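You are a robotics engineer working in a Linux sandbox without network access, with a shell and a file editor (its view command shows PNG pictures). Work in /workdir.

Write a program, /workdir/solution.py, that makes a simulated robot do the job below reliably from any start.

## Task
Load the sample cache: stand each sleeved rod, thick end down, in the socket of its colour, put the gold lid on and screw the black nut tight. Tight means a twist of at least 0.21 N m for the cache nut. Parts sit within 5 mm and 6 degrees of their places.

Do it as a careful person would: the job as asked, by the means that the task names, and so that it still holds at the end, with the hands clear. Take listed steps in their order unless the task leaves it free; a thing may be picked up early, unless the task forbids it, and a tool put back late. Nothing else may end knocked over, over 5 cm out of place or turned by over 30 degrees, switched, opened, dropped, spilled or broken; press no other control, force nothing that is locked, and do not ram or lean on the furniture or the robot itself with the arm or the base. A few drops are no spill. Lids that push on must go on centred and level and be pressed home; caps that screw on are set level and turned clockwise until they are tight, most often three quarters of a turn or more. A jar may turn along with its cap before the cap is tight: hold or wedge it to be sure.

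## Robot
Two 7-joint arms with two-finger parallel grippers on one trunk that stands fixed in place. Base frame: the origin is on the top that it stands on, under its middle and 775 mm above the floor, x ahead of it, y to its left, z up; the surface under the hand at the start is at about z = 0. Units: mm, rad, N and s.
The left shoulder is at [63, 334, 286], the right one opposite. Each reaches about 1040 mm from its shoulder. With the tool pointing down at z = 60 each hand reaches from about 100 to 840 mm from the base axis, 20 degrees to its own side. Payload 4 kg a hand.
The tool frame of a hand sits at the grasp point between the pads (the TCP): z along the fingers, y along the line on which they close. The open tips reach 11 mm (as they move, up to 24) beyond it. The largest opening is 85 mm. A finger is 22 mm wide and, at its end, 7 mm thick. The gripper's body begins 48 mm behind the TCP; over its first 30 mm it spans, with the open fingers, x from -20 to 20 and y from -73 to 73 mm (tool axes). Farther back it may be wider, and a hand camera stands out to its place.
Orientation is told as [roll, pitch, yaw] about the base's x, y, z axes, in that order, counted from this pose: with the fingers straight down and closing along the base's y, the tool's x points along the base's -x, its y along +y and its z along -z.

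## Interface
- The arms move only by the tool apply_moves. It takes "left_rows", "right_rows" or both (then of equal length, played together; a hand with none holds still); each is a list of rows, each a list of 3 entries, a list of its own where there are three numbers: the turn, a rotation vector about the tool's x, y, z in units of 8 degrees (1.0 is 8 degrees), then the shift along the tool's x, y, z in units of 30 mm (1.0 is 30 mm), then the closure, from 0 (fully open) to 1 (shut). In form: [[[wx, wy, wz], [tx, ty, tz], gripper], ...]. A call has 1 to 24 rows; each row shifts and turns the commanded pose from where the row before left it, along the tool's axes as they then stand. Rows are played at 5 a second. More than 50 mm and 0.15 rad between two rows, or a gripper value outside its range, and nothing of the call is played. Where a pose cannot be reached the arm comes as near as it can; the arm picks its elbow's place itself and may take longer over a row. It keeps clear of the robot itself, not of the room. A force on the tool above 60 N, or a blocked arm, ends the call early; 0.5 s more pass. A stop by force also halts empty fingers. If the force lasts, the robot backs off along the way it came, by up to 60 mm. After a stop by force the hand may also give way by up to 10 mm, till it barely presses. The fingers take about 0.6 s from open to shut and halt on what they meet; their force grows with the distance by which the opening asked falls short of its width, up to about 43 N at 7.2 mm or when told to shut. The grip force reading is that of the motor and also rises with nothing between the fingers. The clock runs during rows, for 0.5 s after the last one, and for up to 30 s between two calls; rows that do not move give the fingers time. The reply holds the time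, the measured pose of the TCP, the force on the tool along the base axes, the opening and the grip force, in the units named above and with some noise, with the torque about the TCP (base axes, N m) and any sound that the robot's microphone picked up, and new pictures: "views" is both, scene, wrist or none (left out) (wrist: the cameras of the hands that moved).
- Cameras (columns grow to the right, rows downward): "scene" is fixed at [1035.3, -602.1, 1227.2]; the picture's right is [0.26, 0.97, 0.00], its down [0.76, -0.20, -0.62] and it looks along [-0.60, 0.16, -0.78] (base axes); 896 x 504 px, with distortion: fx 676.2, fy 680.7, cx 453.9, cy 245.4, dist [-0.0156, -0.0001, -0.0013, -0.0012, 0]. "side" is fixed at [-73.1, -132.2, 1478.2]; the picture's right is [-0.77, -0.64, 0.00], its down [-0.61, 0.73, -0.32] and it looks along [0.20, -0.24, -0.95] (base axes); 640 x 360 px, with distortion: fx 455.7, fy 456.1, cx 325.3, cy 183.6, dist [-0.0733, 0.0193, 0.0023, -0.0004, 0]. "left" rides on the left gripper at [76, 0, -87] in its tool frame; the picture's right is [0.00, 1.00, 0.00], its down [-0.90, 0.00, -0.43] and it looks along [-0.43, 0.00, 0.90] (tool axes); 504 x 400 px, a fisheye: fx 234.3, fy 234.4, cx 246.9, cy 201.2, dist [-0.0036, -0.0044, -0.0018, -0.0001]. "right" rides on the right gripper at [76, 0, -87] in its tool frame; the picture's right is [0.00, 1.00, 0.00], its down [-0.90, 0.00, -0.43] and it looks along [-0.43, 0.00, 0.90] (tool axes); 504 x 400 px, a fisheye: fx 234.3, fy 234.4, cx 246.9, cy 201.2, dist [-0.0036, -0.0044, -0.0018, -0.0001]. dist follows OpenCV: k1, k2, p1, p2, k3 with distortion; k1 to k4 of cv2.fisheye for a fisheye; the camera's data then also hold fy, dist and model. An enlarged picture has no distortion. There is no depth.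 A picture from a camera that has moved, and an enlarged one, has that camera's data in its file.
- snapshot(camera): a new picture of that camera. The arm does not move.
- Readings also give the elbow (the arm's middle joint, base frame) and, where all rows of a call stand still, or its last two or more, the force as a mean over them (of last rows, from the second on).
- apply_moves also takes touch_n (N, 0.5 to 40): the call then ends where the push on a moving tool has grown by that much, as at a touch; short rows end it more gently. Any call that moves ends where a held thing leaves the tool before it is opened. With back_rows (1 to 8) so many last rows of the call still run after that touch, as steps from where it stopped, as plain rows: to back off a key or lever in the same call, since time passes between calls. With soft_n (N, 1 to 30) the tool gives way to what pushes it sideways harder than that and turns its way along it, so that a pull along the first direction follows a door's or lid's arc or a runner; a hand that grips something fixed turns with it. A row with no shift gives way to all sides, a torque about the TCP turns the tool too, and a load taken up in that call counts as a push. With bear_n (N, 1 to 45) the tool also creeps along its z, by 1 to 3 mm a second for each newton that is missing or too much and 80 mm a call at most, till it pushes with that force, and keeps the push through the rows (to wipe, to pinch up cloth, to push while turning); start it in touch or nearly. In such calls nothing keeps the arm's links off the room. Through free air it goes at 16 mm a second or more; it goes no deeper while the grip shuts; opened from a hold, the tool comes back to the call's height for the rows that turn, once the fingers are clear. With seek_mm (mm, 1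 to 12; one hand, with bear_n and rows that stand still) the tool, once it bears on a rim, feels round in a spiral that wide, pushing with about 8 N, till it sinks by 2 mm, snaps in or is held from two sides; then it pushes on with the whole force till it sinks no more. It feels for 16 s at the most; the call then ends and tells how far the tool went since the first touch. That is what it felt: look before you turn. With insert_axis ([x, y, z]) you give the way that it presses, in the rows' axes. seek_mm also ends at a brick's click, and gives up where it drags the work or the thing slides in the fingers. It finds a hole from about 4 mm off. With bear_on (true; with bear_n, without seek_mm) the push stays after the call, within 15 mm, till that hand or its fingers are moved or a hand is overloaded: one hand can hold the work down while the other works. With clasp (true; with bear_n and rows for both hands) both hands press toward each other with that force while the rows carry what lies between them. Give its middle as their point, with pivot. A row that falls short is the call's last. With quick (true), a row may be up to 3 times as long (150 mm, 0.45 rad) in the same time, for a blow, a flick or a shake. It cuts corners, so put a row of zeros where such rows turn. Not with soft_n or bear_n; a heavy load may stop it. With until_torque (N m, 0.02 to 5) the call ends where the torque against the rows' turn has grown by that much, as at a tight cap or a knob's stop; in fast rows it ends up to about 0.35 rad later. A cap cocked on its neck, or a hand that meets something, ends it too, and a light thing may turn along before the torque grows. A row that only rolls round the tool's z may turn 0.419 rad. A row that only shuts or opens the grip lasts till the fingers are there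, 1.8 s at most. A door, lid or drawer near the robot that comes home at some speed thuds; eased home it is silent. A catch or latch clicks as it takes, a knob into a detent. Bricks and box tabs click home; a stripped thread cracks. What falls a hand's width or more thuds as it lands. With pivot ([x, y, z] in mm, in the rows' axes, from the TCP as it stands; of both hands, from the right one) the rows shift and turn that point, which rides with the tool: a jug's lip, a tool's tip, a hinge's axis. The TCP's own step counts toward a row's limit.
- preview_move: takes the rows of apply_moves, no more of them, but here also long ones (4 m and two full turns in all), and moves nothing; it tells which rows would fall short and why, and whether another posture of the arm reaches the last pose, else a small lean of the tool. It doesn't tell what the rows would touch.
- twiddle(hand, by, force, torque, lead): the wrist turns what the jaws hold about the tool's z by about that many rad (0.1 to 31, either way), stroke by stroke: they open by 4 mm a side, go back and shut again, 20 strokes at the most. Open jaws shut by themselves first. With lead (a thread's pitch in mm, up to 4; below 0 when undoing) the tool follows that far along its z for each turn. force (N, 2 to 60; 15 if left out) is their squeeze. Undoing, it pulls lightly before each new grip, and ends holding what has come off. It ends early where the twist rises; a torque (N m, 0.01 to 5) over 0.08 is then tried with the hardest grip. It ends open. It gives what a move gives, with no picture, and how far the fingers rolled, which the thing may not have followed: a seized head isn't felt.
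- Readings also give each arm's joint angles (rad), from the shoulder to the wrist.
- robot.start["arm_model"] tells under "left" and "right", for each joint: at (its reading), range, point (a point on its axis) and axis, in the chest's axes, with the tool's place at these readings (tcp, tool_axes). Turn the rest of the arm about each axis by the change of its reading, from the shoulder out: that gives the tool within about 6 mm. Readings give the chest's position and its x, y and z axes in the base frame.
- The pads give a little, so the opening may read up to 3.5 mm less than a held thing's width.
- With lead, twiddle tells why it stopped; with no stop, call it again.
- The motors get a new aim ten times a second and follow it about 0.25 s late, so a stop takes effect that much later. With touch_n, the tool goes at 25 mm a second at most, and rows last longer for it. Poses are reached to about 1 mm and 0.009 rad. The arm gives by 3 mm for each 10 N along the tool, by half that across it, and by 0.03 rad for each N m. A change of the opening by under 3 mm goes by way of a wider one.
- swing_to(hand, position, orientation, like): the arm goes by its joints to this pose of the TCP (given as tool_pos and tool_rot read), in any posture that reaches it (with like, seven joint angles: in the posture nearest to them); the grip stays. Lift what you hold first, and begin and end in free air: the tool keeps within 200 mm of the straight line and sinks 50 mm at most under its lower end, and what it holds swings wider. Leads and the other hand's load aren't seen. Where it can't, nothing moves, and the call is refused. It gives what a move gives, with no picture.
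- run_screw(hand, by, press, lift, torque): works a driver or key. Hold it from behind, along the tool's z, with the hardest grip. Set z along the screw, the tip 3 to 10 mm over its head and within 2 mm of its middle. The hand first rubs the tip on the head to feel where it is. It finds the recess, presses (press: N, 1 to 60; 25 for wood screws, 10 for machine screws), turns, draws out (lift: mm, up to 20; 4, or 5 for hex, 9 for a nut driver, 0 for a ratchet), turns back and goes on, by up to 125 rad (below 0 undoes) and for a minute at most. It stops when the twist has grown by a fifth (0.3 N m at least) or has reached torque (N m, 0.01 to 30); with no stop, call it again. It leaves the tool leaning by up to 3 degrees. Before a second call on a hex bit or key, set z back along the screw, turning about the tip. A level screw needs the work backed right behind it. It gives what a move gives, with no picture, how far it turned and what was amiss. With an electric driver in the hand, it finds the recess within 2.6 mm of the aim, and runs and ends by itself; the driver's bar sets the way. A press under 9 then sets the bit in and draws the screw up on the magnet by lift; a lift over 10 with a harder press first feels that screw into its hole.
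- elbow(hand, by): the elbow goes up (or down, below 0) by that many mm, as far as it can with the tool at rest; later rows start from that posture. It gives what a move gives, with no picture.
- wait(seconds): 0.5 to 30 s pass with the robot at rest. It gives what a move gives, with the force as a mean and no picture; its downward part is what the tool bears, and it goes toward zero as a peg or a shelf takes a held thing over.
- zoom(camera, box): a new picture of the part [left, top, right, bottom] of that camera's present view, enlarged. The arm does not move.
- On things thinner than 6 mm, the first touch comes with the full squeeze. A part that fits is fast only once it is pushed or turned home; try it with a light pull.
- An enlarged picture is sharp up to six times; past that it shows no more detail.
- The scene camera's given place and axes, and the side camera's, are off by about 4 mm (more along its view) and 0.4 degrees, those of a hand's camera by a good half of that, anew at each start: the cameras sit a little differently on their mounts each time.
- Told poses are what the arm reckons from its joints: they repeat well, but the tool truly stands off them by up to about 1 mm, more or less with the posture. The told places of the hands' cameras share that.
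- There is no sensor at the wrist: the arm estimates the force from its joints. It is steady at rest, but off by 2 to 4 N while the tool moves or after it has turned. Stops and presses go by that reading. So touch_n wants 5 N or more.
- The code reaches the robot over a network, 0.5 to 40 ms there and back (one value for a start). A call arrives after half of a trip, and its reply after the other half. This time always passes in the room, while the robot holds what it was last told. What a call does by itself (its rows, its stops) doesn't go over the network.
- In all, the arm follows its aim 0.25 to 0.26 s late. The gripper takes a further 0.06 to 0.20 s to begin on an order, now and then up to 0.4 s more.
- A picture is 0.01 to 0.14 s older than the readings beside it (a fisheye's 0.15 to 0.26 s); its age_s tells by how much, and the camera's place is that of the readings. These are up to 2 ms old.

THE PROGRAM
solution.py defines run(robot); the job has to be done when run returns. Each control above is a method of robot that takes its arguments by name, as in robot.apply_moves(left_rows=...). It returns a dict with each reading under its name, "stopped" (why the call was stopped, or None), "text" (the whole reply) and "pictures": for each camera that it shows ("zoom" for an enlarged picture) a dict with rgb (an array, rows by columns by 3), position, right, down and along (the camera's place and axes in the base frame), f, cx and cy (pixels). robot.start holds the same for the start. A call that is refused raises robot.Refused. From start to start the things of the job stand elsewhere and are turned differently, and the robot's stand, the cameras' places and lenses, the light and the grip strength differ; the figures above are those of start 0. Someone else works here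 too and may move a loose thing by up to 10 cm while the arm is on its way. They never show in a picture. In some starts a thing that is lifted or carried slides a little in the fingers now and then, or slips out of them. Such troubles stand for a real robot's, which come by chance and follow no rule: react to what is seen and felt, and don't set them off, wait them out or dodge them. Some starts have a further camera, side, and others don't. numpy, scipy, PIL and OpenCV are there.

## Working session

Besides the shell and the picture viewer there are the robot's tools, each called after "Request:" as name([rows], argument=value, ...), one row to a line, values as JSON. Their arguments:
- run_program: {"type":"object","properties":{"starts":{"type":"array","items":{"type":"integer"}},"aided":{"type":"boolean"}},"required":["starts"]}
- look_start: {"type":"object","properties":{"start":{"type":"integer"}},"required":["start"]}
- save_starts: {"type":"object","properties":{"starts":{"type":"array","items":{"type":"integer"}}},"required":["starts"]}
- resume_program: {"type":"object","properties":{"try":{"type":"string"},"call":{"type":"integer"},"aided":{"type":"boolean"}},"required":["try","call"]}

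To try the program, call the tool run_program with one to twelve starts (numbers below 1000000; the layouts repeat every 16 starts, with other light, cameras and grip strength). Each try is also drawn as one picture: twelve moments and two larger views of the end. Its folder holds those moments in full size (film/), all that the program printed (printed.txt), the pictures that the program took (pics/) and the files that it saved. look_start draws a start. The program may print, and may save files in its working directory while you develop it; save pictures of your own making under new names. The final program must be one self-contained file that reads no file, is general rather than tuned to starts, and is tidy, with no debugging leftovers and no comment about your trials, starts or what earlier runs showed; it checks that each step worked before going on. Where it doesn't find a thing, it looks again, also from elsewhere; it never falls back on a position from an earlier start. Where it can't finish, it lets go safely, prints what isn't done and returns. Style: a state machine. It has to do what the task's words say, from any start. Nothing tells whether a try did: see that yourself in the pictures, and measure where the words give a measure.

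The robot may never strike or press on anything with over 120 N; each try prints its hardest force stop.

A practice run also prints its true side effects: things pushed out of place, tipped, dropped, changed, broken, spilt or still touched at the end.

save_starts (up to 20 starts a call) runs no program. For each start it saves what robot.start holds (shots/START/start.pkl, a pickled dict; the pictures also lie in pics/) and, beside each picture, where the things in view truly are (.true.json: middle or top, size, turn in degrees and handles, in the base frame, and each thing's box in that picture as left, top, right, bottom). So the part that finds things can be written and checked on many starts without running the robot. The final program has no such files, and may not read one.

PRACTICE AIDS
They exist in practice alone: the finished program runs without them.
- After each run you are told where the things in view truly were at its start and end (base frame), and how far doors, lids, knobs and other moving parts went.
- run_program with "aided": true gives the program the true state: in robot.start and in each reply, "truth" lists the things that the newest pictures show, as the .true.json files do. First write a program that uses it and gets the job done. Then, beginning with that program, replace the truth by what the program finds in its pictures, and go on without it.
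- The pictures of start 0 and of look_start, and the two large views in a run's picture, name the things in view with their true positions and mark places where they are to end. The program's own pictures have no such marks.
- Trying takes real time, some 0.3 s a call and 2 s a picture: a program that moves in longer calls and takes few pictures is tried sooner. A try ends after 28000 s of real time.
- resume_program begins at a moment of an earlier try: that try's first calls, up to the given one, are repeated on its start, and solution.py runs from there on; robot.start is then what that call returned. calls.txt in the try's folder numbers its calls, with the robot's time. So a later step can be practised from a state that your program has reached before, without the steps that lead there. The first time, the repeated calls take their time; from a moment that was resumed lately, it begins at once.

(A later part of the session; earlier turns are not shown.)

```bash
cd /workdir && cat src/d_job.py
```

```text
# ---------------------------------------------------------------- the job

class State(Enum):
    PARK_OTHER_ARM = auto()
    FIND_CACHE = auto()
    MEASURE_CACHE = auto()
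    FIND_RODS = auto()
    PICK_ROD = auto()
    SEAT_ROD = auto()
    CHECK_RODS = auto()
    PICK_LID = auto()
    SEAT_LID = auto()
    PICK_NUT = auto()
    START_NUT = auto()
    CHECK_STUD = auto()
    TIGHTEN_NUT = auto()
    BACK_OFF = auto()
    WITHDRAW = auto()
    END = auto()


class Job:
    """The state machine: each state is the method of its name and gives the next state."""

    MOST_VISITS = 6

    def __init__(self, robot):
        self.robot = robot
        self.hand = Hand(robot, "right")
        self.cache = None
        self.holes = None
        self.brightness = None
        self.places = {}  # where the rods (by colour), the lid and the nut were last seen
        self.done = set()  # the colours of the seated rods, "rods", "lid", "nut" and "tight"
        self.held, self.hold, self.colour, self.taken_at = None, None, None, None

    def run(self):
        state, visits = State.PARK_OTHER_ARM, Counter()
        while state is not State.END:
            visits[state, len(self.done)] += 1
            if visits[state, len(self.done)] > self.MOST_VISITS:
                print(f"Giving up at {state.name}.")
                state = State.END if state is State.WITHDRAW else State.WITHDRAW
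                continue
            try:
                state = getattr(self, state.name.lower())()
            except (Blocked, self.robot.Refused) as trouble:
                print(f"{state.name} was interrupted: {trouble}")
                state = state if state is State.WITHDRAW else State.BACK_OFF
        self.report()

    def next_step(self):
        if self.cache is None or not self.cache.colours:
            return State.FIND_CACHE
        if self.held:
            return {ROD: State.SEAT_ROD, LID: State.SEAT_LID, NUT: State.START_NUT}[self.held]
        if self.missing():
            return State.PICK_ROD if self.places.keys() & self.missing() else State.FIND_RODS
        for step, state in (("rods", State.CHECK_RODS), ("lid", State.PICK_LID),
                            ("nut", State.PICK_NUT), ("tight", State.TIGHTEN_NUT)):
            if step not in self.done:
                return state
        return State.WITHDRAW

    def missing(self):
        return [colour for colour in COLOURS if colour not in self.done]

    def report(self):
        left = [f"the {colour} rod is not in its socket" for colour in self.missing()]
        left += [words for step, words in (("lid", "the lid is not on"),
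                                           ("nut", "the nut is not on"),
                                           ("tight", "the nut is not tight"))
                 if step not in self.done]
        print("Not done: " + "; ".join(left) + "." if left else "The cache is loaded and shut.")

    # The states.

    def park_other_arm(self):
        other = Hand(self.robot, "left")
        start = other.bearing(other.position)
        other.move(*[(at_height(other.shoulder + 480 * level(bearing), CARRY_HEIGHT),
                      turn(UP * (bearing - start)) @ other.axes) for bearing in (start, 0.1)])
        return State.FIND_CACHE

    def find_cache(self):
        for view, spot in self.scan(self.cache and self.cache.foot):
            self.brightness = self.brightness or ambient(view)
            if "lid" in self.done:
                score, foot = find_rings(view, at_height(spot, LID_SEAT), 200, LID.rings[1:], 1.0)
                cache = Cache(at_height(foot, 0), 0.0)
            else:
                score, cache = find_cache(view, spot, 250, 1.0)
            if score > 0.55 and self.missing():
                self.cache = Cache(cache.foot, cache.yaw, self.cache and self.cache.colours)
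                return State.MEASURE_CACHE
            if score > 0.55:
                self.cache.foot = cache.foot
                return self.next_step()
        return State.FIND_CACHE

    def measure_cache(self):
        """Views from four sides give the cache's pose, its colours and the camera's mount."""
        hand, rough, views, sightings = self.hand, self.cache, [], []
        for twist, offset in ((-1, 0), (-1, 110), (1, 110), (1, 0)):
            yaw = hand.easy_yaw(rough.foot) + twist * np.pi / 2
            self.travel(*hand.camera_over(rough.foot, yaw, self.clear_height(), offset))
            view = hand.look(rough.foot + UP * SOCKET_TOP, 70)
            score, cache = find_cache(view, rough.foot, 12, 0.5)
            if score < 0.35:
                return State.FIND_CACHE
            cache.yaw = rough.yaw + wrap(6 * (cache.yaw - rough.yaw)) / 6
            views.append(view)
            sightings += [(view, k, view.project(mouth))
                          for k, mouth in seen_mouths(view, cache).items()]
            view = hand.look(cache.foot + UP * STUD_TOP, 22)
            tip = find_stud(view, cache.foot)
            if tip is not None:
                sightings.append((view, 6, view.project(tip)))
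        if len(sightings) < 8:
            return State.FIND_CACHE
        mount, cache, misfit = calibrate(sightings, rough, hand.mount, 3 if rough.colours else 0.03)
        if misfit > 0.6:
            return State.FIND_CACHE
        cache.colours = socket_colours(views, cache, rough.colours)
        hand.mount, self.cache = mount, cache
        return self.next_step()

    def find_rods(self):
        if self.locate_rack():
            rods = [rod for rod in map(self.inspect_rod, self.holes) if rod]
            wanted = [COLOURS.index(colour) for colour in self.missing()]
            table = np.reshape([misfit[wanted] for _, misfit in rods], (len(rods), len(wanted)))
            for i, j in zip(*linear_sum_assignment(table)):
                if table[i, j] < rods[i][1].min() + 1:
                    self.places[COLOURS[wanted[j]]] = rods[i][0]
        return State.PICK_ROD if self.places.keys() & self.missing() else State.CHECK_RODS

    def pick_rod(self):
        self.colour = min(self.places.keys() & self.missing(),
                          key=lambda colour: np.linalg.norm(self.places[colour] - self.cache.foot))
        rod = self.inspect_rod(self.places.pop(self.colour))
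        if not rod or rod[1][COLOURS.index(self.colour)] > rod[1].min() + 1:
            return State.FIND_RODS
        self.pick_up(ROD, rod[0])
        return self.next_step()

    def seat_rod(self):
        hand, mouth = self.hand, self.cache.mouth(self.colour)
        easy = hand.easy_yaw(mouth)
        yaw = easy + wrap(2 * (self.outward(mouth) - easy)) / 2  # the fingers close along the ring
        if not self.sight_stud(yaw):
            return State.FIND_CACHE
        mouth = self.cache.mouth(self.colour)
        if self.insert(mouth, SOCKET_FLOOR, yaw):
            seat = at_height(mouth, SOCKET_FLOOR)
            self.let_go(10, seat)
            foot, _ = self.sight(ROD, seat)
            if foot is not None and np.linalg.norm(foot - seat) < 4.5:
                self.done.add(self.colour)
            else:
                return State.CHECK_RODS
        return self.next_step()

    def check_rods(self):
        """See from above which sockets hold a rod that is all the way down."""
        hand, foot = self.hand, self.cache.foot
        self.travel(*hand.camera_over(foot, hand.easy_yaw(foot), CLEAR_HEIGHT))
        view = hand.look(at_height(foot, SOCKET_FLOOR + ROD.height), 60)
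        self.done = {colour for colour in COLOURS if find_rings(
            view, at_height(self.cache.mouth(colour), SOCKET_FLOOR), 4, ROD.rings, 0.3)[0] > 0.55}
        if not self.missing():
            self.done.add("rods")
        return self.next_step()

    def pick_lid(self):
        return self.fetch(LID)

    def seat_lid(self):
        return self.put_on_stud(LID, LID_SEAT)

    def pick_nut(self):
        return self.fetch(NUT)

    def start_nut(self):
        return self.put_on_stud(NUT, NUT_START)

    def check_stud(self):
        """See whether the part that is due, the lid or the nut, sits on the stud."""
        part, seat = (NUT, NUT_START) if "lid" in self.done else (LID, LID_SEAT)
        height = self.height_on_stud(part, seat)
        if height is None:
            if part is NUT:
                self.places[part.name] = at_height(self.cache.foot, LID_TOP)
        elif height < seat + 4:
            self.done.add(part.name)
        else:
            self.pick_up(part, at_height(self.cache.foot, height))
        return self.next_step()

    def tighten_nut(self):
        hand = self.hand
        if not self.sight_stud(hand.easy_yaw(self.cache.foot)):
            return State.FIND_CACHE
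        height = self.height_on_stud(NUT, NUT_START)
        if height is None:
            self.done.discard("nut")
            return self.next_step()
        hand.settle(at_height(self.cache.foot, hand.position[2]))
        hand.descend(height + NUT.grasp)
        most = 2 * np.pi * (max(height - NUT_SEAT, 0) + 2) / THREAD_PITCH
        tight = hand.screw(most, THREAD_PITCH, TIGHT_TORQUE) and hand.wrench(0.15, TIGHT_TORQUE)
        if tight:
            hand.wrench(0.13, 1.5 * TIGHT_TORQUE)
        hand.grip(NUT.width + 20)
        height = self.height_on_stud(NUT, NUT_SEAT)
        if tight and height is not None and height < NUT_SEAT + 2:
            self.done.add("tight")
        return self.next_step()

    def back_off(self):
        """After a stop in free air: see what the hand still holds, and get it clear."""
        hand, carried = self.hand, self.held
        if not self.holding() and hand.closure == 1:
            hand.grip(max(hand.opening, ROD.width) + 10)
        hand.rise(max(hand.position[2], self.clear_height()), step=10)
        if carried and not self.held:
            return State.CHECK_RODS if carried is ROD else State.CHECK_STUD
        return self.next_step()

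    def withdraw(self):
        """Put back what the hand holds and lift it clear."""
        if self.holding():
            position, axes = self.taken_at
            self.travel(position + UP * 60, axes)
            self.hand.lower(position[2] - 10)
            self.hand.grip(self.held.width + 20)
            self.held = None
        self.hand.rise(CARRY_HEIGHT)
        return State.END

    # Looking.

    def scan(self, first):
        """Pictures from above, as (view, spot): of first, if given, then all round the arm."""
        hand = self.hand
        spots = [at_height(hand.shoulder, 0) + radius * level(np.radians(bearing))
                 for radius, bearings in ((370, (-80, -40, 5, 40)), (570, (25, -5, -35, -65, -90)))
                 for bearing in bearings]
        for spot in spots if first is None else [first, *spots]:
            offset = -50 if self.held is LID else 60  # the lid hides what is under the hand
            hand.swing(*hand.camera_over(spot, hand.easy_yaw(spot), CARRY_HEIGHT, offset))
            yield hand.look(spot, 220), spot

    def locate_rack(self):
        hand = self.hand
        last = None if self.holes is None else at_height(self.holes.mean(axis=0), 0)
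        for view, spot in self.scan(last):
            score, holes = find_rack(view, spot, 220)
            if score > 0.45:
                spot = at_height(holes.mean(axis=0), 0)
                self.travel(*hand.camera_over(spot, hand.easy_yaw(spot), CARRY_HEIGHT, 40))
                score, holes = find_rack(hand.look(spot, 200), spot, 80, 1.0)
                if score > 0.5:
                    self.holes = holes
                    return True
        return False

    def locate(self, part):
        """Where the lid or the nut stands, or None."""
        hand = self.hand
        for view, spot in self.scan(self.places.get(part.name)):
            found = peaks(ring_map(view, spot, 250, 1.0, part.rings), spot, 1.0, 0.5, 20)
            for foot in [foot for _, foot in found if self.is_free(foot)][:2]:
                self.travel(*hand.camera_over(foot, self.facing_cache(foot), CLEAR_HEIGHT, 40))
                score, foot = find_rings(hand.look(foot, 110), foot, 15, part.rings, 0.6)
                if score > 0.7:
                    return foot
        return None

    def sight(self, part, foot):
        """From a hover: the exact foot of the upright part near foot (or None), and the view."""
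        top = foot + UP * part.height
        view = self.hand.look([top, (top + foot) / 2], part.rings[-1][1] + 14)
        outline = UPPER_ROD if part is ROD else part.outline
        score, foot = fit_upright(view, outline, foot, np.eye(3)[:2], (8, 8))
        return foot if score > 0.55 else None, view

    def inspect_rod(self, foot):
        """Hover over a place in the rack: (foot, colour misfits) of the rod there, or None."""
        hand = self.hand
        hand.set_opening(ROD.width + 24)
        hover = foot + UP * (ROD.grasp + HOVER + 10)
        near = np.linalg.norm(hand.position - hover) < 100
        hand.travel(hover, pointing_down(hand.easy_yaw(foot)), hover[2] if near else CLEAR_HEIGHT)
        foot, view = self.sight(ROD, foot)
        rgb = None if foot is None else wall_colour(view, foot, UP, SLEEVE_RADIUS, 98, 124)
        return None if rgb is None else (foot, colour_misfit(rgb, self.brightness))

    def sight_stud(self, yaw):
        """Look down on the stud; tells whether the cache still stands where it stood."""
        hand, cache = self.hand, self.cache
        offset = 35 if self.held is ROD else 0
        self.travel(*hand.camera_over(cache.foot, yaw, self.clear_height(), offset))
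        tip = find_stud(hand.look(cache.foot + UP * STUD_TOP, 22), cache.foot)
        if tip is None or (np.linalg.norm((tip - cache.foot)[:2]) > 2 and self.missing()):
            return False
        cache.foot = at_height(tip, 0)
        return True

    def height_on_stud(self, part, expected):
        """Hover over the stud: the height of the part's foot on it, or None if it isn't there."""
        hand, foot = self.hand, at_height(self.cache.foot, expected)
        hover = foot + UP * (part.grasp + HOVER)
        hand.set_opening(part.width + 20)
        hand.travel(hover, pointing_down(hand.easy_yaw(foot)), max(hand.aim[0][2], hover[2]))
        view = hand.look(foot + UP * part.height, part.rings[-1][1] + 14)
        score, foot = fit_upright(view, part.outline, foot, (hand.axes[:, 1], UP), (2, 12))
        return foot[2] if score > 0.5 else None

    def measure_hold(self):
        """See how the held part sits in the fingers, in case it has slid."""
        hand, part = self.hand, self.held
        foot, _ = foot_and_axis(part, self.hold)
        ends = hand.position + np.array([foot, self.hold[:3]]) @ hand.axes.T
        score, hold = fit_hold(hand.look(ends, part.rings[-1][1] + 16), part, self.hold)
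        if score > 0.6:
            if abs(foot_and_axis(part, hold)[0][0] - foot[0]) < 1.5:
                hold[[0, 3]] = self.hold[[0, 3]]
            self.hold = hold * [1, 0, 1, 1, 0]

    # Handling.

    def holding(self):
        if self.held and abs(self.hand.opening - self.held.width) > 4:
            print(f"The {self.held.name} is not in the fingers.")
            self.held = None
        return self.held is not None

    def clear_height(self):
        return CARRY_HEIGHT if self.held is ROD else CLEAR_HEIGHT

    def travel(self, position, axes):
        if self.hand.position[2] > CLEAR_HEIGHT - 5:
            self.hand.lift_elbow()
        self.hand.travel(position, axes, self.clear_height())

    def outward(self, point):
        return np.arctan2(point[1] - self.cache.foot[1], point[0] - self.cache.foot[0])

    def facing_cache(self, point):
        """The yaw that keeps the camera on the side away from the cache, if the wrist allows."""
        easy = self.hand.easy_yaw(point)
        return easy + np.clip(wrap(self.outward(point) + np.pi - easy), -2.7, 2.7)

    def is_free(self, point):
        """Whether a point of the table lies outside the cache and the rack."""
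        return np.linalg.norm(point - self.cache.foot) > PLATE_RADIUS + 10 and (
            self.holes is None or np.linalg.norm(self.holes - point, axis=1).min() > 45)

    def pick_up(self, part, foot):
        """From a hover, take the upright part that stands at foot."""
        hand, axes = self.hand, self.hand.aim[1]
        grasp = foot + UP * part.grasp
        hand.move((grasp + UP * HOVER, axes), rest=2)
        hand.settle(grasp + UP * HOVER)
        hand.descend(grasp[2])
        hand.grip(0)
        x, _, z = (foot + UP * part.height - hand.position) @ hand.axes
        self.hold = np.array([x, 0, z, np.arctan2(hand.axes[2, 0], -hand.axes[2, 2]), 0])
        self.held, self.taken_at = part, hand.aim
        if not self.holding():
            hand.grip(part.width + 24)

    def fetch(self, part):
        hand = self.hand
        hand.set_opening(part.width + 22)
        foot = self.locate(part)
        if foot is not None:
            self.places[part.name] = foot
            lean = max(0.0, 120 - np.linalg.norm(foot - self.cache.foot)) / 95  # past the lid's rim
            axes = pointing_down(self.facing_cache(foot)) @ turn([0, -lean, 0])
            self.travel(at_height(foot, CLEAR_HEIGHT), axes)
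            hand.descend(foot[2] + part.grasp + HOVER, 12)
            hand.rest()
            foot, _ = self.sight(part, foot)
        if foot is not None:
            self.pick_up(part, foot)
        return self.next_step()

    def insert(self, entry, seat, yaw):
        """Lower the held part's foot through entry to the seat's height; tells if it went in."""
        hand = self.hand
        self.measure_hold()
        foot, _ = foot_and_axis(self.held, self.hold)
        axes = pointing_down(yaw) @ turn([0, self.hold[3], 0])
        self.travel(entry + UP * 12 - axes @ foot, axes)
        hand.settle(entry + UP * 12, foot)
        bottom = seat - 8 - (axes @ foot)[2]
        for push in (lambda: hand.lower(bottom), lambda: hand.lower(bottom, 12, 2), hand.feel_in):
            push()
            if not self.holding():
                raise Blocked("the fingers are empty")
            self.measure_hold()
            reached = hand.position + hand.axes @ foot_and_axis(self.held, self.hold)[0]
            if entry[2] - reached[2] > 0.65 * (entry[2] - seat):
                return True
        hand.rise(hand.position[2] + 25, step=5)
        return False

    def let_go(self, gap, seat):
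        """Open the fingers by gap and lift them to a hover over the part at its seat."""
        part, self.held = self.held, None
        self.hand.grip(part.width + gap)
        self.hand.rise(seat[2] + part.grasp + HOVER, step=15)

    def put_on_stud(self, part, seat):
        yaw = self.hand.easy_yaw(self.cache.foot)
        if not self.sight_stud(yaw):
            return State.FIND_CACHE
        if not self.insert(self.cache.foot + UP * STUD_TOP, seat, yaw):
            return self.next_step()
        self.let_go(20, at_height(self.cache.foot, seat))
        return State.CHECK_STUD


def run(robot):
    Job(robot).run()
```

```bash
cd /workdir && cat src/a_head.py src/b_vision.py
```

```text
"""Load the sample cache: six sleeved rods into their sockets, the lid on, the nut tight.

The right arm does the work, guided by its hand camera. Lengths are in mm, angles in rad.
"""
from collections import Counter
from dataclasses import dataclass, field
from enum import Enum, auto
from functools import cached_property

import cv2
import numpy as np
from scipy.ndimage import gaussian_filter1d, maximum_filter
from scipy.optimize import least_squares, linear_sum_assignment
from scipy.spatial.transform import Rotation

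# The things of the job. Heights count from a thing's own foot; a ring is (height, radius).
COLOURS = ("red", "yellow", "green", "blue", "white", "black")
HUES = {"red": 0.0, "yellow": 47.0, "green": 130.0, "blue": 220.0}
SLEEVE_RADIUS = 8.15
RACK_HOLES = np.array([[x, y, 0.0] for y in (-30, 30) for x in (3 * y, y, -y, -3 * y)])
RACK_RING = (42.0, 14.0)
RACK_FLOOR = 8.0
SOCKET_CIRCLE = 40.0
SOCKET_FLOOR = 18.0
SOCKET_TOP = 52.0
SOCKET_BORE, SOCKET_MOUTH, SOCKET_RADIUS = 11.7, 13.2, 15.7
PLATE_RADIUS = 63.5
STUD_TOP = 195.0
STUD_FACE_RADIUS = 3.1
THREAD_PITCH = 1.25
LID_SEAT = 155.0
LID_TOP = 167.0
NUT_START = 189.5
NUT_SEAT = 182.0
TIGHT_TORQUE = 0.33  # N m: the 0.21 that is asked for, plus the noise of the wrist's reading

# The robot.
UP = np.array([0.0, 0.0, 1.0])
FINGERS_DOWN = np.diag([-1.0, 1.0, -1.0])
CAMERA_PLACE = np.array([75.6, 0.0, -87.2])
CAMERA_AXES = np.array([[0, 1, 0], [-0.90259, 0, -0.43051], [-0.43051, 0, 0.90259]]).T
ROW_SHIFT, ROW_TURN, ROWS_PER_CALL = 30.0, np.radians(8), 24
ELBOW_UP = (0.3, 0.0, 1.5, 0.0, 1.3, 0.0)  # joints 2 to 7
FULL_OPENING = 85.0
HOVER = 32.0
CLEAR_HEIGHT = 260.0
CARRY_HEIGHT = 360.0


def unit(v):
    return v / np.maximum(np.linalg.norm(v, axis=-1, keepdims=True), 1e-9)


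def level(angle):
    """Horizontal unit vector(s) at this angle from the base's x."""
    return np.stack([np.cos(angle), np.sin(angle), np.zeros_like(angle)], axis=-1)


def at_height(point, z):
    return np.array([point[0], point[1], z], dtype=float)


def turn(vector):
    return Rotation.from_rotvec(vector).as_matrix()


def turn_between(axes, other):
    return Rotation.from_matrix(axes.T @ other).as_rotvec()


def wrap(angle):
    return (angle + np.pi) % (2 * np.pi) - np.pi


def pointing_down(yaw):
    return turn(UP * yaw) @ FINGERS_DOWN


def yaw_of(axes):
    return np.arctan2(-axes[0, 1], axes[1, 1])


# ---------------------------------------------------------------- pictures

class View:
    """An undistorted picture with the pose of its camera."""

    def __init__(self, picture, position, axes):
        self.picture = picture
        self.rgb = picture["rgb"].astype(np.float32)
        self.f = picture["f"]
        self.middle = np.array([picture["cx"], picture["cy"]])
        self.position = position
        self.axes = axes

    @cached_property
    def edges(self):
        return edge_field(self.rgb, 1.5, 1.0)

    def project(self, points):
        local = (points - self.position) @ self.axes
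        return self.middle + self.f * local[..., :2] / np.maximum(local[..., 2:], 1e-3)

    def sample(self, points):
        """Colours at these points of the room, NaN outside the picture."""
        return pick(self.rgb, self.project(points), np.nan)

    def plan(self, centre, cells, cell):
        """The picture laid on the level plane through centre: columns along x, rows along y."""
        steps = np.arange(-cells, cells + 1) * cell
        x, y = np.meshgrid(steps, steps)
        return self.sample(centre + np.stack([x, y, 0 * x], axis=-1))


class HandView(View):
    """A picture of the hand camera; mount is its shift and turn from the nominal place."""

    def __init__(self, picture, tool_position, mount):
        told = np.array([picture["right"], picture["down"], picture["along"]]).T
        self.tool_position = tool_position
        self.tool_axes = Rotation.from_matrix(told @ CAMERA_AXES.T).as_matrix()
        super().__init__(picture, None, None)
        self.set_mount(mount)

    def set_mount(self, mount):
        self.position = self.tool_position + self.tool_axes @ (CAMERA_PLACE + mount[:3])
        self.axes = self.tool_axes @ turn(mount[3:]) @ CAMERA_AXES


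def pick(image, pixels, outside):
    """Interpolated values of an image at an array of pixel positions."""
    flat = pixels.reshape(-1, 2).astype(np.float32)
    count = len(flat)
    grid = np.pad(flat, ((0, -count % 256), (0, 0))).reshape(-1, 256, 2)
    values = cv2.remap(image, grid, None, cv2.INTER_LINEAR, borderValue=(outside,) * 4)
    return values.reshape(-1, image.shape[2])[:count].reshape(pixels.shape[:-1] + (-1,))


def edge_field(image, blur=1.2, grain=2.0):
    """Edge direction as (cos, sin) of the doubled angle, of length near 1 on any clear edge."""
    smooth = cv2.GaussianBlur(image, (0, 0), blur)
    gx, gy = cv2.Sobel(smooth, -1, 1, 0) / 8, cv2.Sobel(smooth, -1, 0, 1) / 8
    power = (gx * gx + gy * gy).sum(axis=2) + grain ** 2
    doubled = np.dstack([(gx * gx - gy * gy).sum(axis=2), (2 * gx * gy).sum(axis=2)])
    return np.nan_to_num(doubled / power[..., None])


def ring_map(view, centre, cells, cell, rings):
    """How well level rings about each place of a grid lie on edges (up to 1)."""
    total = 0.0
    for height, radius in rings:
        margin = int(radius / cell) + 3
        edges = edge_field(view.plan(centre + UP * height, cells + margin, cell))
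        x, y = np.meshgrid(*[np.arange(-margin, margin + 1)] * 2)
        band = np.exp(-0.5 * ((np.hypot(x, y) - radius / cell) / 0.8) ** 2)
        angle = 2 * np.arctan2(y, x)
        kernel = np.dstack([band * np.cos(angle), band * np.sin(angle)]) / band.sum()
        total = total + cv2.matchTemplate(edges, kernel.astype(np.float32), cv2.TM_CCORR)
    return total / len(rings)


def peaks(scores, centre, cell, least, apart):
    """Local maxima of a map about centre as (score, place), best first."""
    crest = (scores == maximum_filter(scores, int(2 * apart / cell) + 1)) & (scores >= least)
    cells = len(scores) // 2
    found = [(float(scores[i, j]), centre + cell * np.array([j - cells, i - cells, 0.0]))
             for i, j in np.argwhere(crest)]
    return sorted(found, key=lambda peak: -peak[0])


def fit_circle(view, centre, radius, spans=(0.9, 0.5)):
    """Pull a level circle onto the nearest edge: (centre, radius, share of it that was seen)."""
    spokes = level(np.linspace(0, 2 * np.pi, 120, endpoint=False))
    centre, share = np.array(centre, dtype=float), 0.0
    for span in spans:
        points = centre + spokes[:, None] * (radius + np.linspace(-span, span, 41))[:, None]
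        slope = gaussian_filter1d(view.sample(points), 3.0, axis=1, order=1)
        strength = np.linalg.norm(slope, axis=2)
        best = np.nan_to_num(strength).argmax(axis=1)
        inside = np.isfinite(strength).all(axis=1) & (best > 5) & (best < 35)
        edge = points[np.arange(len(spokes)), best][inside, :2]
        if len(edge) < 20:
            return centre, radius, 0.0
        fit = least_squares(lambda c, edge=edge: np.linalg.norm(edge - c[:2], axis=1) - c[2],
                            [*centre[:2], radius], loss="cauchy", f_scale=span / 8)
        centre[:2], radius = fit.x[:2], fit.x[2]
        share = np.sum(np.abs(fit.fun) < 0.2) / len(spokes)
    return centre, radius, share


def find_rings(view, foot, reach, rings, cell):
    """Best place within reach of foot for a part with these rings: (score, foot)."""
    return peaks(ring_map(view, foot, int(reach / cell), cell, rings), foot, cell, -1, reach)[0]


def find_pattern(layers, centre, cells, cell, yaws):
    """Best (score, foot, yaw) for a pattern; a layer is a ring map and offsets from the foot."""
    size, options = 2 * cells + 1, []
    for yaw in yaws:
        scores = [rings[y:y + size, x:x + size] for rings, offsets in layers
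                  for x, y, _ in np.rint(offsets @ turn(-UP * yaw) / cell).astype(int)
                  + len(rings) // 2 - cells]
        _, score, _, (j, i) = cv2.minMaxLoc(sum(scores) / len(scores))
        options.append((score, centre + cell * np.array([j - cells, i - cells, 0]), yaw))
    return max(options, key=lambda option: option[0])


def wall_colour(view, foot, axis, radius, low, high, inner=False):
    """Median colour of the part of a cylinder's wall that faces the camera, or None."""
    sight = view.position - foot
    facing = unit(sight - axis * (sight @ axis)) * (-1 if inner else 1)
    angles = np.linspace(-0.9, 0.9, 9)[:, None]
    rim = radius * (np.cos(angles) * facing + np.sin(angles) * np.cross(axis, facing))
    colours = view.sample(foot + rim + np.linspace(low, high, 9)[:, None, None] * axis)
    colours = colours[np.isfinite(colours[..., 0])]
    return np.median(colours, axis=0) if len(colours) > 30 else None


def colour_misfit(rgb, ambient):
    """How unlike each of COLOURS this colour is, given the picture's usual brightness."""
    hue, _, value = cv2.cvtColor(np.float32([[rgb]]), cv2.COLOR_RGB2HSV)[0, 0]
    saturation = np.ptp(rgb) / (value + 15)
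    light = np.log((np.mean(rgb) + 3) / ambient)
    pale, vivid = max(0.0, 0.42 - saturation) / 0.15, max(0.0, saturation - 0.17) / 0.15
    misfit = {name: abs(wrap(np.radians(hue - own))) / 0.6 + pale for name, own in HUES.items()}
    misfit["white"] = vivid + max(0.0, -light - 0.2) / 0.4
    misfit["black"] = vivid + max(0.0, light + 1.2) / 0.4
    return np.array([misfit[name] for name in COLOURS])


def ambient(view):
    return float(np.median(view.rgb[::4, ::4]))


# ---------------------------------------------------------------- turned parts

class Outline:
    """The edges that a turned part shows.

    arcs are (height, radius, half of the angle that shows, about the side nearest the camera);
    sides are (lowest height, highest height, radius) of cylinders seen against what is behind.
    """

    def __init__(self, arcs=(), sides=(), count=16):
        spread = (np.arange(count) + 0.5) / count
        marks = [(height, radius, half * (2 * s - 1), 0)
                 for height, radius, half in arcs for s in spread]
        marks += [(low + s * (high - low), radius, sign, 1)
                  for low, high, radius in sides for s in spread[::2] for sign in (-1, 1)]
        self.height, self.radius, self.angle, self.is_side = np.array(marks).T[..., None]

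    def marks(self, eye, foot, axis):
        """Points on the edges and the way the edges run there, for one pose or an array of them."""
        foot, axis = (v[..., None, :] for v in np.broadcast_arrays(foot, axis))
        sight = eye - foot
        sight = sight - axis * np.sum(sight * axis, axis=-1, keepdims=True)
        distance = np.linalg.norm(sight, axis=-1, keepdims=True) + 1e-9
        near, across = sight / distance, np.cross(axis, sight / distance)
        grazing = np.arccos(np.minimum(self.radius / distance, 1))
        angle = self.angle * np.where(self.is_side, grazing, 1)
        cos, sin = np.cos(angle), np.sin(angle)
        points = foot + self.height * axis + self.radius * (cos * near + sin * across)
        return points, np.where(self.is_side, axis, cos * across - sin * near)

    def pixels(self, view, foot, axis):
        """Where the marks are in a picture, and the edges' normals there."""
        points, tangents = self.marks(view.position, foot, axis)
        pixels = view.project(points)
        return pixels, unit(view.project(points + 0.1 * tangents) - pixels)[..., ::-1] * [-1, 1]

    def score(self, views, foot, axis):
        """How well the outline lies on the pictures' edges (up to 1), for each pose."""
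        foot, axis = np.broadcast_arrays(foot, axis)
        if foot.ndim > 1 and len(foot) > 2000:
            return np.concatenate([self.score(views, foot[i:i + 2000], axis[i:i + 2000])
                                   for i in range(0, len(foot), 2000)])
        total = 0.0
        for view in views:
            pixels, normals = self.pixels(view, foot, axis)
            edges, x, y = pick(view.edges, pixels, 0), normals[..., 0], normals[..., 1]
            total = total + edges[..., 0] * (x * x - y * y) + edges[..., 1] * 2 * x * y
        return total.mean(axis=-1) / len(views)

    def search(self, views, pose, *ranges):
        """The best numbers on a grid, for a function pose(numbers) that gives (foot, axis)."""
        grid = np.stack(np.meshgrid(*ranges), axis=-1).reshape(-1, len(ranges))
        scores = self.score(views, *pose(grid))
        return grid[scores.argmax()], scores.max()

    def refine(self, views, pose, numbers, stiffness, spans=(6, 4, 3)):
        """Pull the outline onto the strongest edges nearby; stiffness holds each number back."""
        first = numbers
        for span in spans:
            targets = [strongest_edges(view, *self.pixels(view, *pose(numbers)), span)
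                       for view in views]

            def errors(x, targets=targets):
                misses = [weight * np.sum((self.pixels(view, *pose(x))[0] - edge) * normal, axis=1)
                          for view, (edge, normal, weight) in zip(views, targets)]
                return np.concatenate([*misses, (x - first) * stiffness])

            numbers = least_squares(errors, numbers, loss="cauchy", f_scale=0.7, x_scale="jac").x
        return numbers, self.score(views, *pose(numbers))


def strongest_edges(view, pixels, normals, span):
    """The strongest edge within span pixels along each normal: (pixels, normals, weights)."""
    steps = np.arange(-span - 1, span + 1.01, 0.2)
    along = normals[:, ::-1] * [1, -1]
    lines = pixels[:, None] + normals[:, None] * steps[:, None]
    profile = np.mean([pick(view.rgb, lines + k * along[:, None], np.nan)
                       for k in (-2, -1, 0, 1, 2)], axis=0)
    slope = gaussian_filter1d(profile, 4.0, axis=1, order=1) / 0.2
    strength = np.nan_to_num(np.linalg.norm(slope, axis=2))
    shift = steps[strength.argmax(axis=1)]
    weights = np.minimum(strength.max(axis=1) / 3, 1) * (np.abs(shift) < span - 0.3)
    return pixels + normals * shift[:, None], normals, weights


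@dataclass(frozen=True)
class Part:
    """A kind of loose part; grasp is the TCP's height over its foot when it is held upright."""

    name: str
    height: float
    grasp: float
    width: float
    rings: tuple
    outline: Outline


LID_RINGS = ((27.0, 4.7), (27.0, 12.8), (12.0, 56.25))
NUT_RINGS = ((17.0, 4.25), (17.0, 15.05))
ROD_FACE = (144.0, 7.63)
ROD_ARCS = [(*ROD_FACE, np.pi), (128.2, SLEEVE_RADIUS, 1.0), (72.2, SLEEVE_RADIUS, 1.2)]
ROD = Part("rod", 144.0, 138.0, 16.0, (ROD_FACE,),
           Outline(ROD_ARCS + [(41.7, 11.4, 1.2), (3.9, 11.4, 1.2)],
                   [(74, 100, SLEEVE_RADIUS), (6, 36, 11.4)], 32))
UPPER_ROD = Outline(ROD_ARCS + ROD_ARCS[:1], [(76, 124, SLEEVE_RADIUS)], 32)
LID = Part("lid", 27.0, 37.0, 26.0, LID_RINGS,
           Outline([(*ring, np.pi) for ring in LID_RINGS] + [(*LID_RINGS[2], 1.5)], count=40))
NUT = Part("nut", 17.0, 26.0, 31.5, NUT_RINGS,
           Outline([(*ring, np.pi) for ring in NUT_RINGS], count=60))


def fit_upright(view, outline, foot, ways, reaches):
    """Shift an upright part along two ways till it fits the picture: (score, foot)."""
    def pose(shifts):
        return foot + shifts @ np.array(ways), UP

    shifts, _ = outline.search([view], pose, *[np.arange(-r, r, 0.35) for r in reaches])
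    shifts, score = outline.refine([view], pose, shifts, 0.1)
    return score, pose(shifts)[0]


def foot_and_axis(part, hold):
    """A held part in the tool's axes; hold is its top's x, y, z, its tilt about y and its lean."""
    axis = unit(np.stack([np.sin(hold[..., 3]), hold[..., 4], -np.cos(hold[..., 3])], axis=-1))
    return hold[..., :3] - part.height * axis, axis


def fit_hold(view, part, hold):
    """How the part sits in the fingers now, given how it sat before: (score, hold)."""
    def pose(numbers):
        foot, axis = foot_and_axis(part, numbers)
        return view.tool_position + foot @ view.tool_axes.T, axis @ view.tool_axes.T

    def along_sight(steps):
        place = top[:3] + steps[..., :1] * unit(top[:3] - CAMERA_PLACE)
        return np.concatenate([place, steps[..., 1:], 0 * steps[..., 1:]], axis=-1)

    (x, _, z, tilt, _), outline, across = hold, part.outline, [-0.4, -0.2, 0, 0.2, 0.4]
    found, _ = outline.search([view], pose, [x], across, z + np.arange(-12, 22, 0.25), [tilt], [0])
    found, score = outline.refine([view], pose, found, np.array([30, 0.1, 0.1, 3000, 10]))
    if score > 0.68:
        return score, found
    face = Outline([(*ring, np.pi) for ring in part.rings[:2]], count=24)
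    top, _ = face.search([view], pose, x + np.arange(-10, 10, 0.4), across[::2],
                         z + np.arange(-12, 22, 0.7), tilt + np.arange(-0.36, 0.4, 0.12), [0])
    steps, _ = outline.search([view], lambda steps: pose(along_sight(steps)),
                              np.arange(-6, 6, 0.5), tilt + np.arange(-0.45, 0.45, 0.004))
    free, better = outline.refine([view], pose, along_sight(steps), np.array([0.1] * 3 + [1, 10]))
    return (better, free) if better > score + 0.05 else (score, found)


# ---------------------------------------------------------------- the rack and the cache

def find_rack(view, centre, reach, cell=1.5):
    """Best place for the rack's grid of holes: (score, the holes' floors)."""
    cells = int(reach / cell)
    rims = ring_map(view, centre, cells + int(100 / cell), cell, (RACK_RING,))
    score, foot, yaw = find_pattern([(rims, RACK_HOLES)], centre, cells, cell,
                                    np.radians(np.arange(180)))
    return score, at_height(foot, RACK_FLOOR) + RACK_HOLES @ turn(-UP * yaw)


@dataclass
class Cache:
    foot: np.ndarray
    yaw: float
    colours: list = field(default_factory=list)

    def mouths(self):
        return self.foot + SOCKET_CIRCLE * level(self.yaw + np.arange(6) * np.pi / 3) \
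            + UP * SOCKET_TOP

    def mouth(self, colour):
        return self.mouths()[self.colours.index(colour)]


def find_cache(view, centre, reach, cell):
    """Best place for the plate with its six sockets, empty or not: (score, cache)."""
    cells, margin = int(reach / cell), int(SOCKET_CIRCLE / cell) + 1
    rims = ring_map(view, centre, cells + margin, cell,
                    ((SOCKET_TOP, SOCKET_RADIUS), (SOCKET_TOP, SOCKET_BORE + 0.5)))
    rods = ring_map(view, centre + UP * SOCKET_FLOOR, cells + margin, cell, ROD.rings)
    plate = ring_map(view, centre, cells, cell, ((SOCKET_FLOOR, PLATE_RADIUS),))
    layers = [(np.maximum(rims, maximum_filter(rods, 3)), Cache(np.zeros(3), 0.0).mouths()),
              (plate, np.zeros((1, 3)))]
    score, foot, yaw = find_pattern(layers, centre, cells, cell, np.radians(np.arange(0, 60, 1.5)))
    return score, Cache(foot, yaw)


def seen_mouths(view, cache):
    """Exact middles of the sockets whose rims show, by socket number."""
    seen = {}
    for number, mouth in enumerate(cache.mouths()):
        fits = [(fit_circle(view, mouth, r), r) for r in (SOCKET_MOUTH, SOCKET_RADIUS)]
        good = [centre for (centre, radius, share), r in fits
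                if share > 0.4 and abs(radius - r) < 0.4]
        if good:
            seen[number] = np.mean(good, axis=0)
    return seen


def find_stud(view, foot):
    """The tip of the stud of a cache that stands near foot, or None."""
    score, foot = find_rings(view, foot, 8, ((STUD_TOP, STUD_FACE_RADIUS),), 0.2)
    tip, radius, share = fit_circle(view, foot + UP * STUD_TOP, STUD_FACE_RADIUS, (0.6, 0.4))
    return tip if score > 0.5 and share > 0.6 and abs(radius - STUD_FACE_RADIUS) < 0.4 else None


def calibrate(sightings, cache, mount, stiffness):
    """Solve for the camera's mount and the cache's pose from (view, feature, pixel) triples.

    Features 0 to 5 are the sockets' mouths, 6 is the tip of the stud.
    """
    views = {id(view): view for view, _, _ in sightings}.values()

    def errors(x):
        trial = Cache(at_height(x[6:8], 0), x[8])
        features = np.vstack([trial.mouths(), trial.foot + UP * STUD_TOP])
        for view in views:
            view.set_mount(x[:6])
        misses = [(view.project(features[k]) - pixel)
                  * np.linalg.norm(features[k] - view.position) / view.f
                  for view, k, pixel in sightings]
        return np.concatenate([*misses, stiffness * (x[:6] - mount) * np.repeat([1, 500], 3)])

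    fit = least_squares(errors, [*mount, *cache.foot[:2], cache.yaw],
                        loss="soft_l1", f_scale=0.2, x_scale="jac")
    misfit = np.percentile(np.abs(errors(fit.x)), 80)
    return fit.x[:6], Cache(at_height(fit.x[6:8], 0), fit.x[8]), misfit


def socket_colours(views, cache, order):
    """The colour of each socket, from several sides; order is their sequence, if it is known."""
    table = []
    for mouth in cache.mouths():
        misfits = []
        for view in views:
            slant = np.linalg.norm(unit(view.position - mouth)[:2])
            for radius, inner in ((SOCKET_RADIUS, False), (SOCKET_BORE, True)):
                rgb = wall_colour(view, mouth, UP, radius, -20, -5, inner)
                if rgb is not None and slant > 0.15:
                    misfits.append(colour_misfit(rgb, ambient(view)))
        table.append(np.median(misfits, axis=0))
    if order:
        return min((order[k:] + order[:k] for k in range(6)),
                   key=lambda ring: sum(row[COLOURS.index(c)] for row, c in zip(table, ring)))
    return [COLOURS[k] for k in linear_sum_assignment(np.array(table))[1]]
```

```bash
cd /workdir && ls runs | tail -15 && cat dev/spy.py && cat dev/summ.sh && cat dev/ed.py && cat dev/inj.py dev/sc1.py
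```

```text
018_start65
018_start66
018_start67
019_start68
019_start69
019_start70
019_start71
019_start72
019_start73
019_start74
019_start75
019_start76
019_start77
019_start78
019_start79


# ======== development wrapper
import pickle, sys as _sys, time as _time
LOG=[]; ROB=[]; NOTES=open('notes.txt','w')
def note(*a): print(f'[{ROB[0].n} {ROB[0].t:.0f}s]',*a,file=NOTES,flush=True)
_look=Hand.look
def look(self,*a):
    v=_look(self,*a); f=_sys._getframe(1)
    LOG.append(dict(pic=v.picture,pos=v.tool_position,mount=self.mount.copy(),truth=ROB[0].truth,t=self.reply['time_s'],tag=f'{ROB[0].n} {f.f_code.co_name} {f.f_back.f_code.co_name}')); return v
Hand.look=look
def brief(r):
    if isinstance(r,(tuple,list)): return '('+', '.join(brief(x) for x in r[:8])+')'
    if isinstance(r,(float,np.floating)): return f'{r:.2f}'
    if isinstance(r,View): return 'view'
    if isinstance(r,Part): return r.name
    if isinstance(r,np.ndarray) and r.ndim>1: return str(r.mean(0))
    return str(r)
def watch(owner,name):
    f=owner[name] if isinstance(owner,dict) else getattr(owner,name)
    def g(*a,**k):
        r=f(*a,**k); note('   ',name,brief(r)); return r
    owner.__setitem__(name,g) if isinstance(owner,dict) else setattr(owner,name,g)
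for _n in WATCH if 'WATCH' in globals() else ('find_cache','find_rack','fit_upright','fit_hold','find_stud','calibrate','socket_colours','find_rings'): watch(globals(),_n)
for _n in ('inspect_rod','height_on_stud'): watch(Job,_n)
for _n in ('screw','wrench'): watch(Hand,_n)
_lower=Hand.lower
def lower(self,*a,**k):
    r=_lower(self,*a,**k); j=JOB[0]
    note('    lower',r,self.position,*(['foot',self.position+self.axes@foot_and_axis(j.held,j.hold)[0]] if j.held else [])); return r
Hand.lower=lower
def stateful(name):
    f=getattr(Job,name)
    def g(self):
        note(name.upper(),self.colour if name=='seat_rod' else ''); return f(self)
    setattr(Job,name,g)
for _s in State:
    if _s is not State.END: stateful(_s.name.lower())
class Spy:
    def __init__(s,r): s.r=r; s.start=r.start; s.Refused=r.Refused; s.truth=None; s.f=open('trace.txt','w'); s.n=0; s.t=0
    def __getattr__(s,n):
        def call(**k):
            r=getattr(s.r,n)(**k); s.truth=r.get('truth'); s.n+=1; s.t=r.get('time_s',s.t)
            if 'right_tool_pos' in r:
                words=' / '.join(l for l in r['text'].split('\n') if not l.startswith(('left_','right_','chest','time_s','right j')))
                print(s.n,n,{a:(len(b) if 'rows' in a else b) for a,b in k.items()},r['time_s'],r['right_tool_pos'],r['right_tool_rot'],'F',r['right_contact_force'],'T',r['right_torque'],'w',r['right_grip_width'],r['right_grip_force'],'q',r['right_joint angles'],words,file=s.f,flush=True)
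                if 'seek_mm' in k or 'until_torque' in k or n=='twiddle' or (r['stopped'] and 'touch_n' not in k): note('   >',n,'SEEK' if 'seek_mm' in k else '',r['right_tool_pos'],r['right_torque'],r['right_grip_width'],words)
            return r
        return call
JOB=[]
def run(robot):
    np.set_printoptions(precision=2,suppress=True,linewidth=200)
    ROB.append(Spy(robot)); JOB.append(Job(ROB[0]))
    try: JOB[0].run()
    finally: pickle.dump(LOG,open('log.pkl','wb')); note('END',sorted(JOB[0].done))
for d in runs/$1_*; do echo ${d##*start} $(grep -oE '\] [A-Z_]{5,}' $d/notes.txt | cut -c3- | tr '\n' ' ' | sed 's/PARK_OTHER_ARM FIND_CACHE MEASURE_CACHE FIND_RODS//; s/PICK_ROD SEAT_ROD /./g; s/CHECK_RODS PICK_LID SEAT_LID CHECK_STUD/L/; s/PICK_NUT START_NUT CHECK_STUD TIGHTEN_NUT WITHDRAW/N/' | cut -c1-250) '| lows' $(grep -c 'lower.*foot' $d/notes.txt) seek $(grep -c SEEK $d/notes.txt) '|' $(grep -B1 height_on $d/notes.txt | grep upright | sed -E 's/.*\(([0-9.]+), .* ([0-9.]+) *\]\)/\2/') '|' $(grep -oE 'rolled: [0-9.]+' $d/notes.txt | cut -c9- | paste -sd+ | python3 -c "import sys;print(round(eval(sys.stdin.read().strip() or '0'),1))") $(grep -E 'wrench|screw' $d/notes.txt | awk '{printf substr($NF,1,1)}') $(grep -oE 'in row [0-9]+ \(right hand\): the torque' $d/notes.txt | cut -c8-9); done
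def sub(path,*pairs):
    p='/workdir/src/'+path; s=open(p).read()
    for a,b in zip(pairs[::2],pairs[1::2]):
        if isinstance(a,tuple):
            i=s.index(a[0]); j=s.index(a[1],i+1); s=s[:i]+b+s[j:]
        else:
            assert s.count(a)==1,(s.count(a),a); s=s.replace(a,b)
    open(p,'w').write(s)

# ======== drop injection (development only)
POSES={0:[358.7,-456.9,333.5],1:[465.0,-511.5,357.1],2:[394.2,-505.6,346.6],3:[382.1,-497.4,308.2],4:[460.3,-595.0,255.3],5:[434.7,-590.2,314.2],6:[351.5,-519.1,346.7],7:[473.1,-512.7,263.6],8:[454.3,-508.1,303.1],9:[422.6,-655.0,285.4],10:[373.1,-559.6,362.1],11:[422.8,-622.1,280.3],12:[426.5,-620.4,277.0],13:[428.0,-619.0,296.1],14:[456.4,-587.9,283.0],15:[414.5,-567.6,325.1]}
TODO=[]
def cond(j,sc,pose,prev):
    name,nth,phase,val=sc
    if j.held is None or j.held.name!=name or (name=='rod' and 6-len(j.missing())!=nth): return False
    p=pose[0]; p0=j.taken_at[0]
    if phase=='lift': return p[2]-p0[2]>val
    if phase=='carry': return np.linalg.norm((p-p0)[:2])>val
    if phase=='down': return np.linalg.norm((p-j.cache.foot)[:2])<50 and p[2]<val and p[2]<prev[0][2]-1
_play=Hand.play
def play(self,poses,**o):
    j=JOB[0]
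    for sc in TODO:
        ks=[k for k,p in enumerate(poses[:19]) if self.side=='right' and cond(j,sc,p,poses[k-1] if k else self.aim)]
        if ks:
            k=ks[0]; TODO.remove(sc); rows=[]; poses=(poses+poses[-1:]*3)[:k+3]; poses+=poses[-1:]*2
            for i,(position,axes) in enumerate(poses):
                before,frame=self.aim
                rows.append([(turn_between(frame,axes)/ROW_TURN).tolist(),(frame.T@(position-before)/ROW_SHIFT).tolist(),1-(j.held.width+8)/85 if i>=k else 1.0]); self.aim=(position,axes)
            r=self.robot.apply_moves(right_rows=rows)
            note('INJECT',sc,r['right_tool_pos'],[l for l in r['text'].split('\n') if 'hud' in l])
            r=dict(self.robot.apply_moves(right_rows=[[[0,0,0],[0,0,0],1.0]]*2)); r['stopped']='the held thing left the tool'
            return self.take(r,1.0)
    return _play(self,poses,**o)
Hand.play=play
def truth(robot,what):
    seen={}
    for cam in ('scene','right'):
        for t in robot.snapshot(camera=cam).get('truth') or []:
            if what in t['name'] and 'rack' not in t['name'] and 'jar' not in t['name'] and 'tote' not in t['name']: seen[str(t['centre'])]=(t['yaw'],t.get('tilt'))
    note('TRUTH',{k:v for k,v in seen.items() if what!='rod' or not (k.endswith(' 80.0]') or k.endswith(' 90.0]'))})
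_back_off=Job.back_off
def back_off(self):
    was=self.held; r=_back_off(self)
    if was and not self.held:
        self.robot.wait(seconds=3); truth(self.robot,was.name)
        if was is ROD and SCAN_ONLY:
            for i,(v,s) in enumerate(self.scan(None)): pass
            truth(self.robot,'rod'); return State.END
    return r
Job.back_off=back_off
_next=Job.next_step
def next_step(self):
    s=_next(self)
    return State.WITHDRAW if not TODO and s.name==STOP[0] else s
Job.next_step=next_step
STOP=['']
_run=run
def run(robot):
    n=min(POSES,key=lambda k:np.linalg.norm(np.subtract(POSES[k],robot.start['right_tool_pos'])))
    TODO.extend(SCEN[n]); print('scenario',n,SCEN[n])
    STOP[0]={'rod':'PICK_LID','lid':'PICK_NUT','nut':'TIGHTEN_NUT','all':''}[SCEN[n][-1][0]]
    _run(robot)
def fake(name,fn):
    f=getattr(Job,name)
    def g(self):
        for sc in list(TODO):
            if sc[2]==name and len(self.done)==sc[1]: TODO.remove(sc); note('FAKE',sc); fn(self,np.array(sc[3],float))
        return f(self)
    setattr(Job,name,g)
def shift_cache(j,d): j.cache.foot=j.cache.foot+d
def shift_rack(j,d):
    j.holes=j.holes+d; j.places={k:v+d for k,v in j.places.items()}
for _n in ('seat_rod','seat_lid','start_nut','tighten_nut'): fake(_n,shift_cache)
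fake('pick_rod',shift_rack)
SCAN_ONLY=False
Job.MOST_VISITS=3
SCEN={0:[('rod',0,'lift',10),('rod',1,'down',195),('rod',2,'seat_rod',[40,-40,0]),('rod',3,'pick_rod',[-30,45,0])],
3:[('rod',0,'carry',10)],
5:[('lid',7,'seat_lid',[50,-30,0]),('nut',8,'start_nut',[-20,-55,0]),('all',9,'tighten_nut',[45,20,0])],
1:[('nut',0,'carry',10)],2:[('nut',0,'down',255)],4:[('lid',0,'carry',60)],
9:[('lid',0,'carry',10),('nut',0,'carry',10)],10:[('lid',0,'down',250),('nut',0,'down',230)]}
```

```bash
cd /workdir && d=$(ls -d runs/019_start70) && cat $d/printed.txt | head -20 && grep -n "seek\|bear" $d/trace.txt | cut -c1-400 | head
```

```text
START_NUT was interrupted: the arm fell short of its aim
Giving up at PICK_NUT.
Not done: the nut is not on; the nut is not tight.
135:201 apply_moves {'right_rows': 3, 'bear_n': 10, 'seek_mm': 4, 'insert_axis': [0.004999979166692708, 0.0019999736667356827, 0.9999855000517082]} 313.8 [84.9, -645.0, 215.1] [0.0, -0.005, 1.644] F [3.9, -1.8, 7.3] T [-0.31, -0.33, -0.02] w 31.0 43.6 q [-1.496, 0.14, 0.0, 2.032, 0.0, 0.976, -0.002] the right tool went since the first touch: [-0.6, 0.8, -4.5]
```

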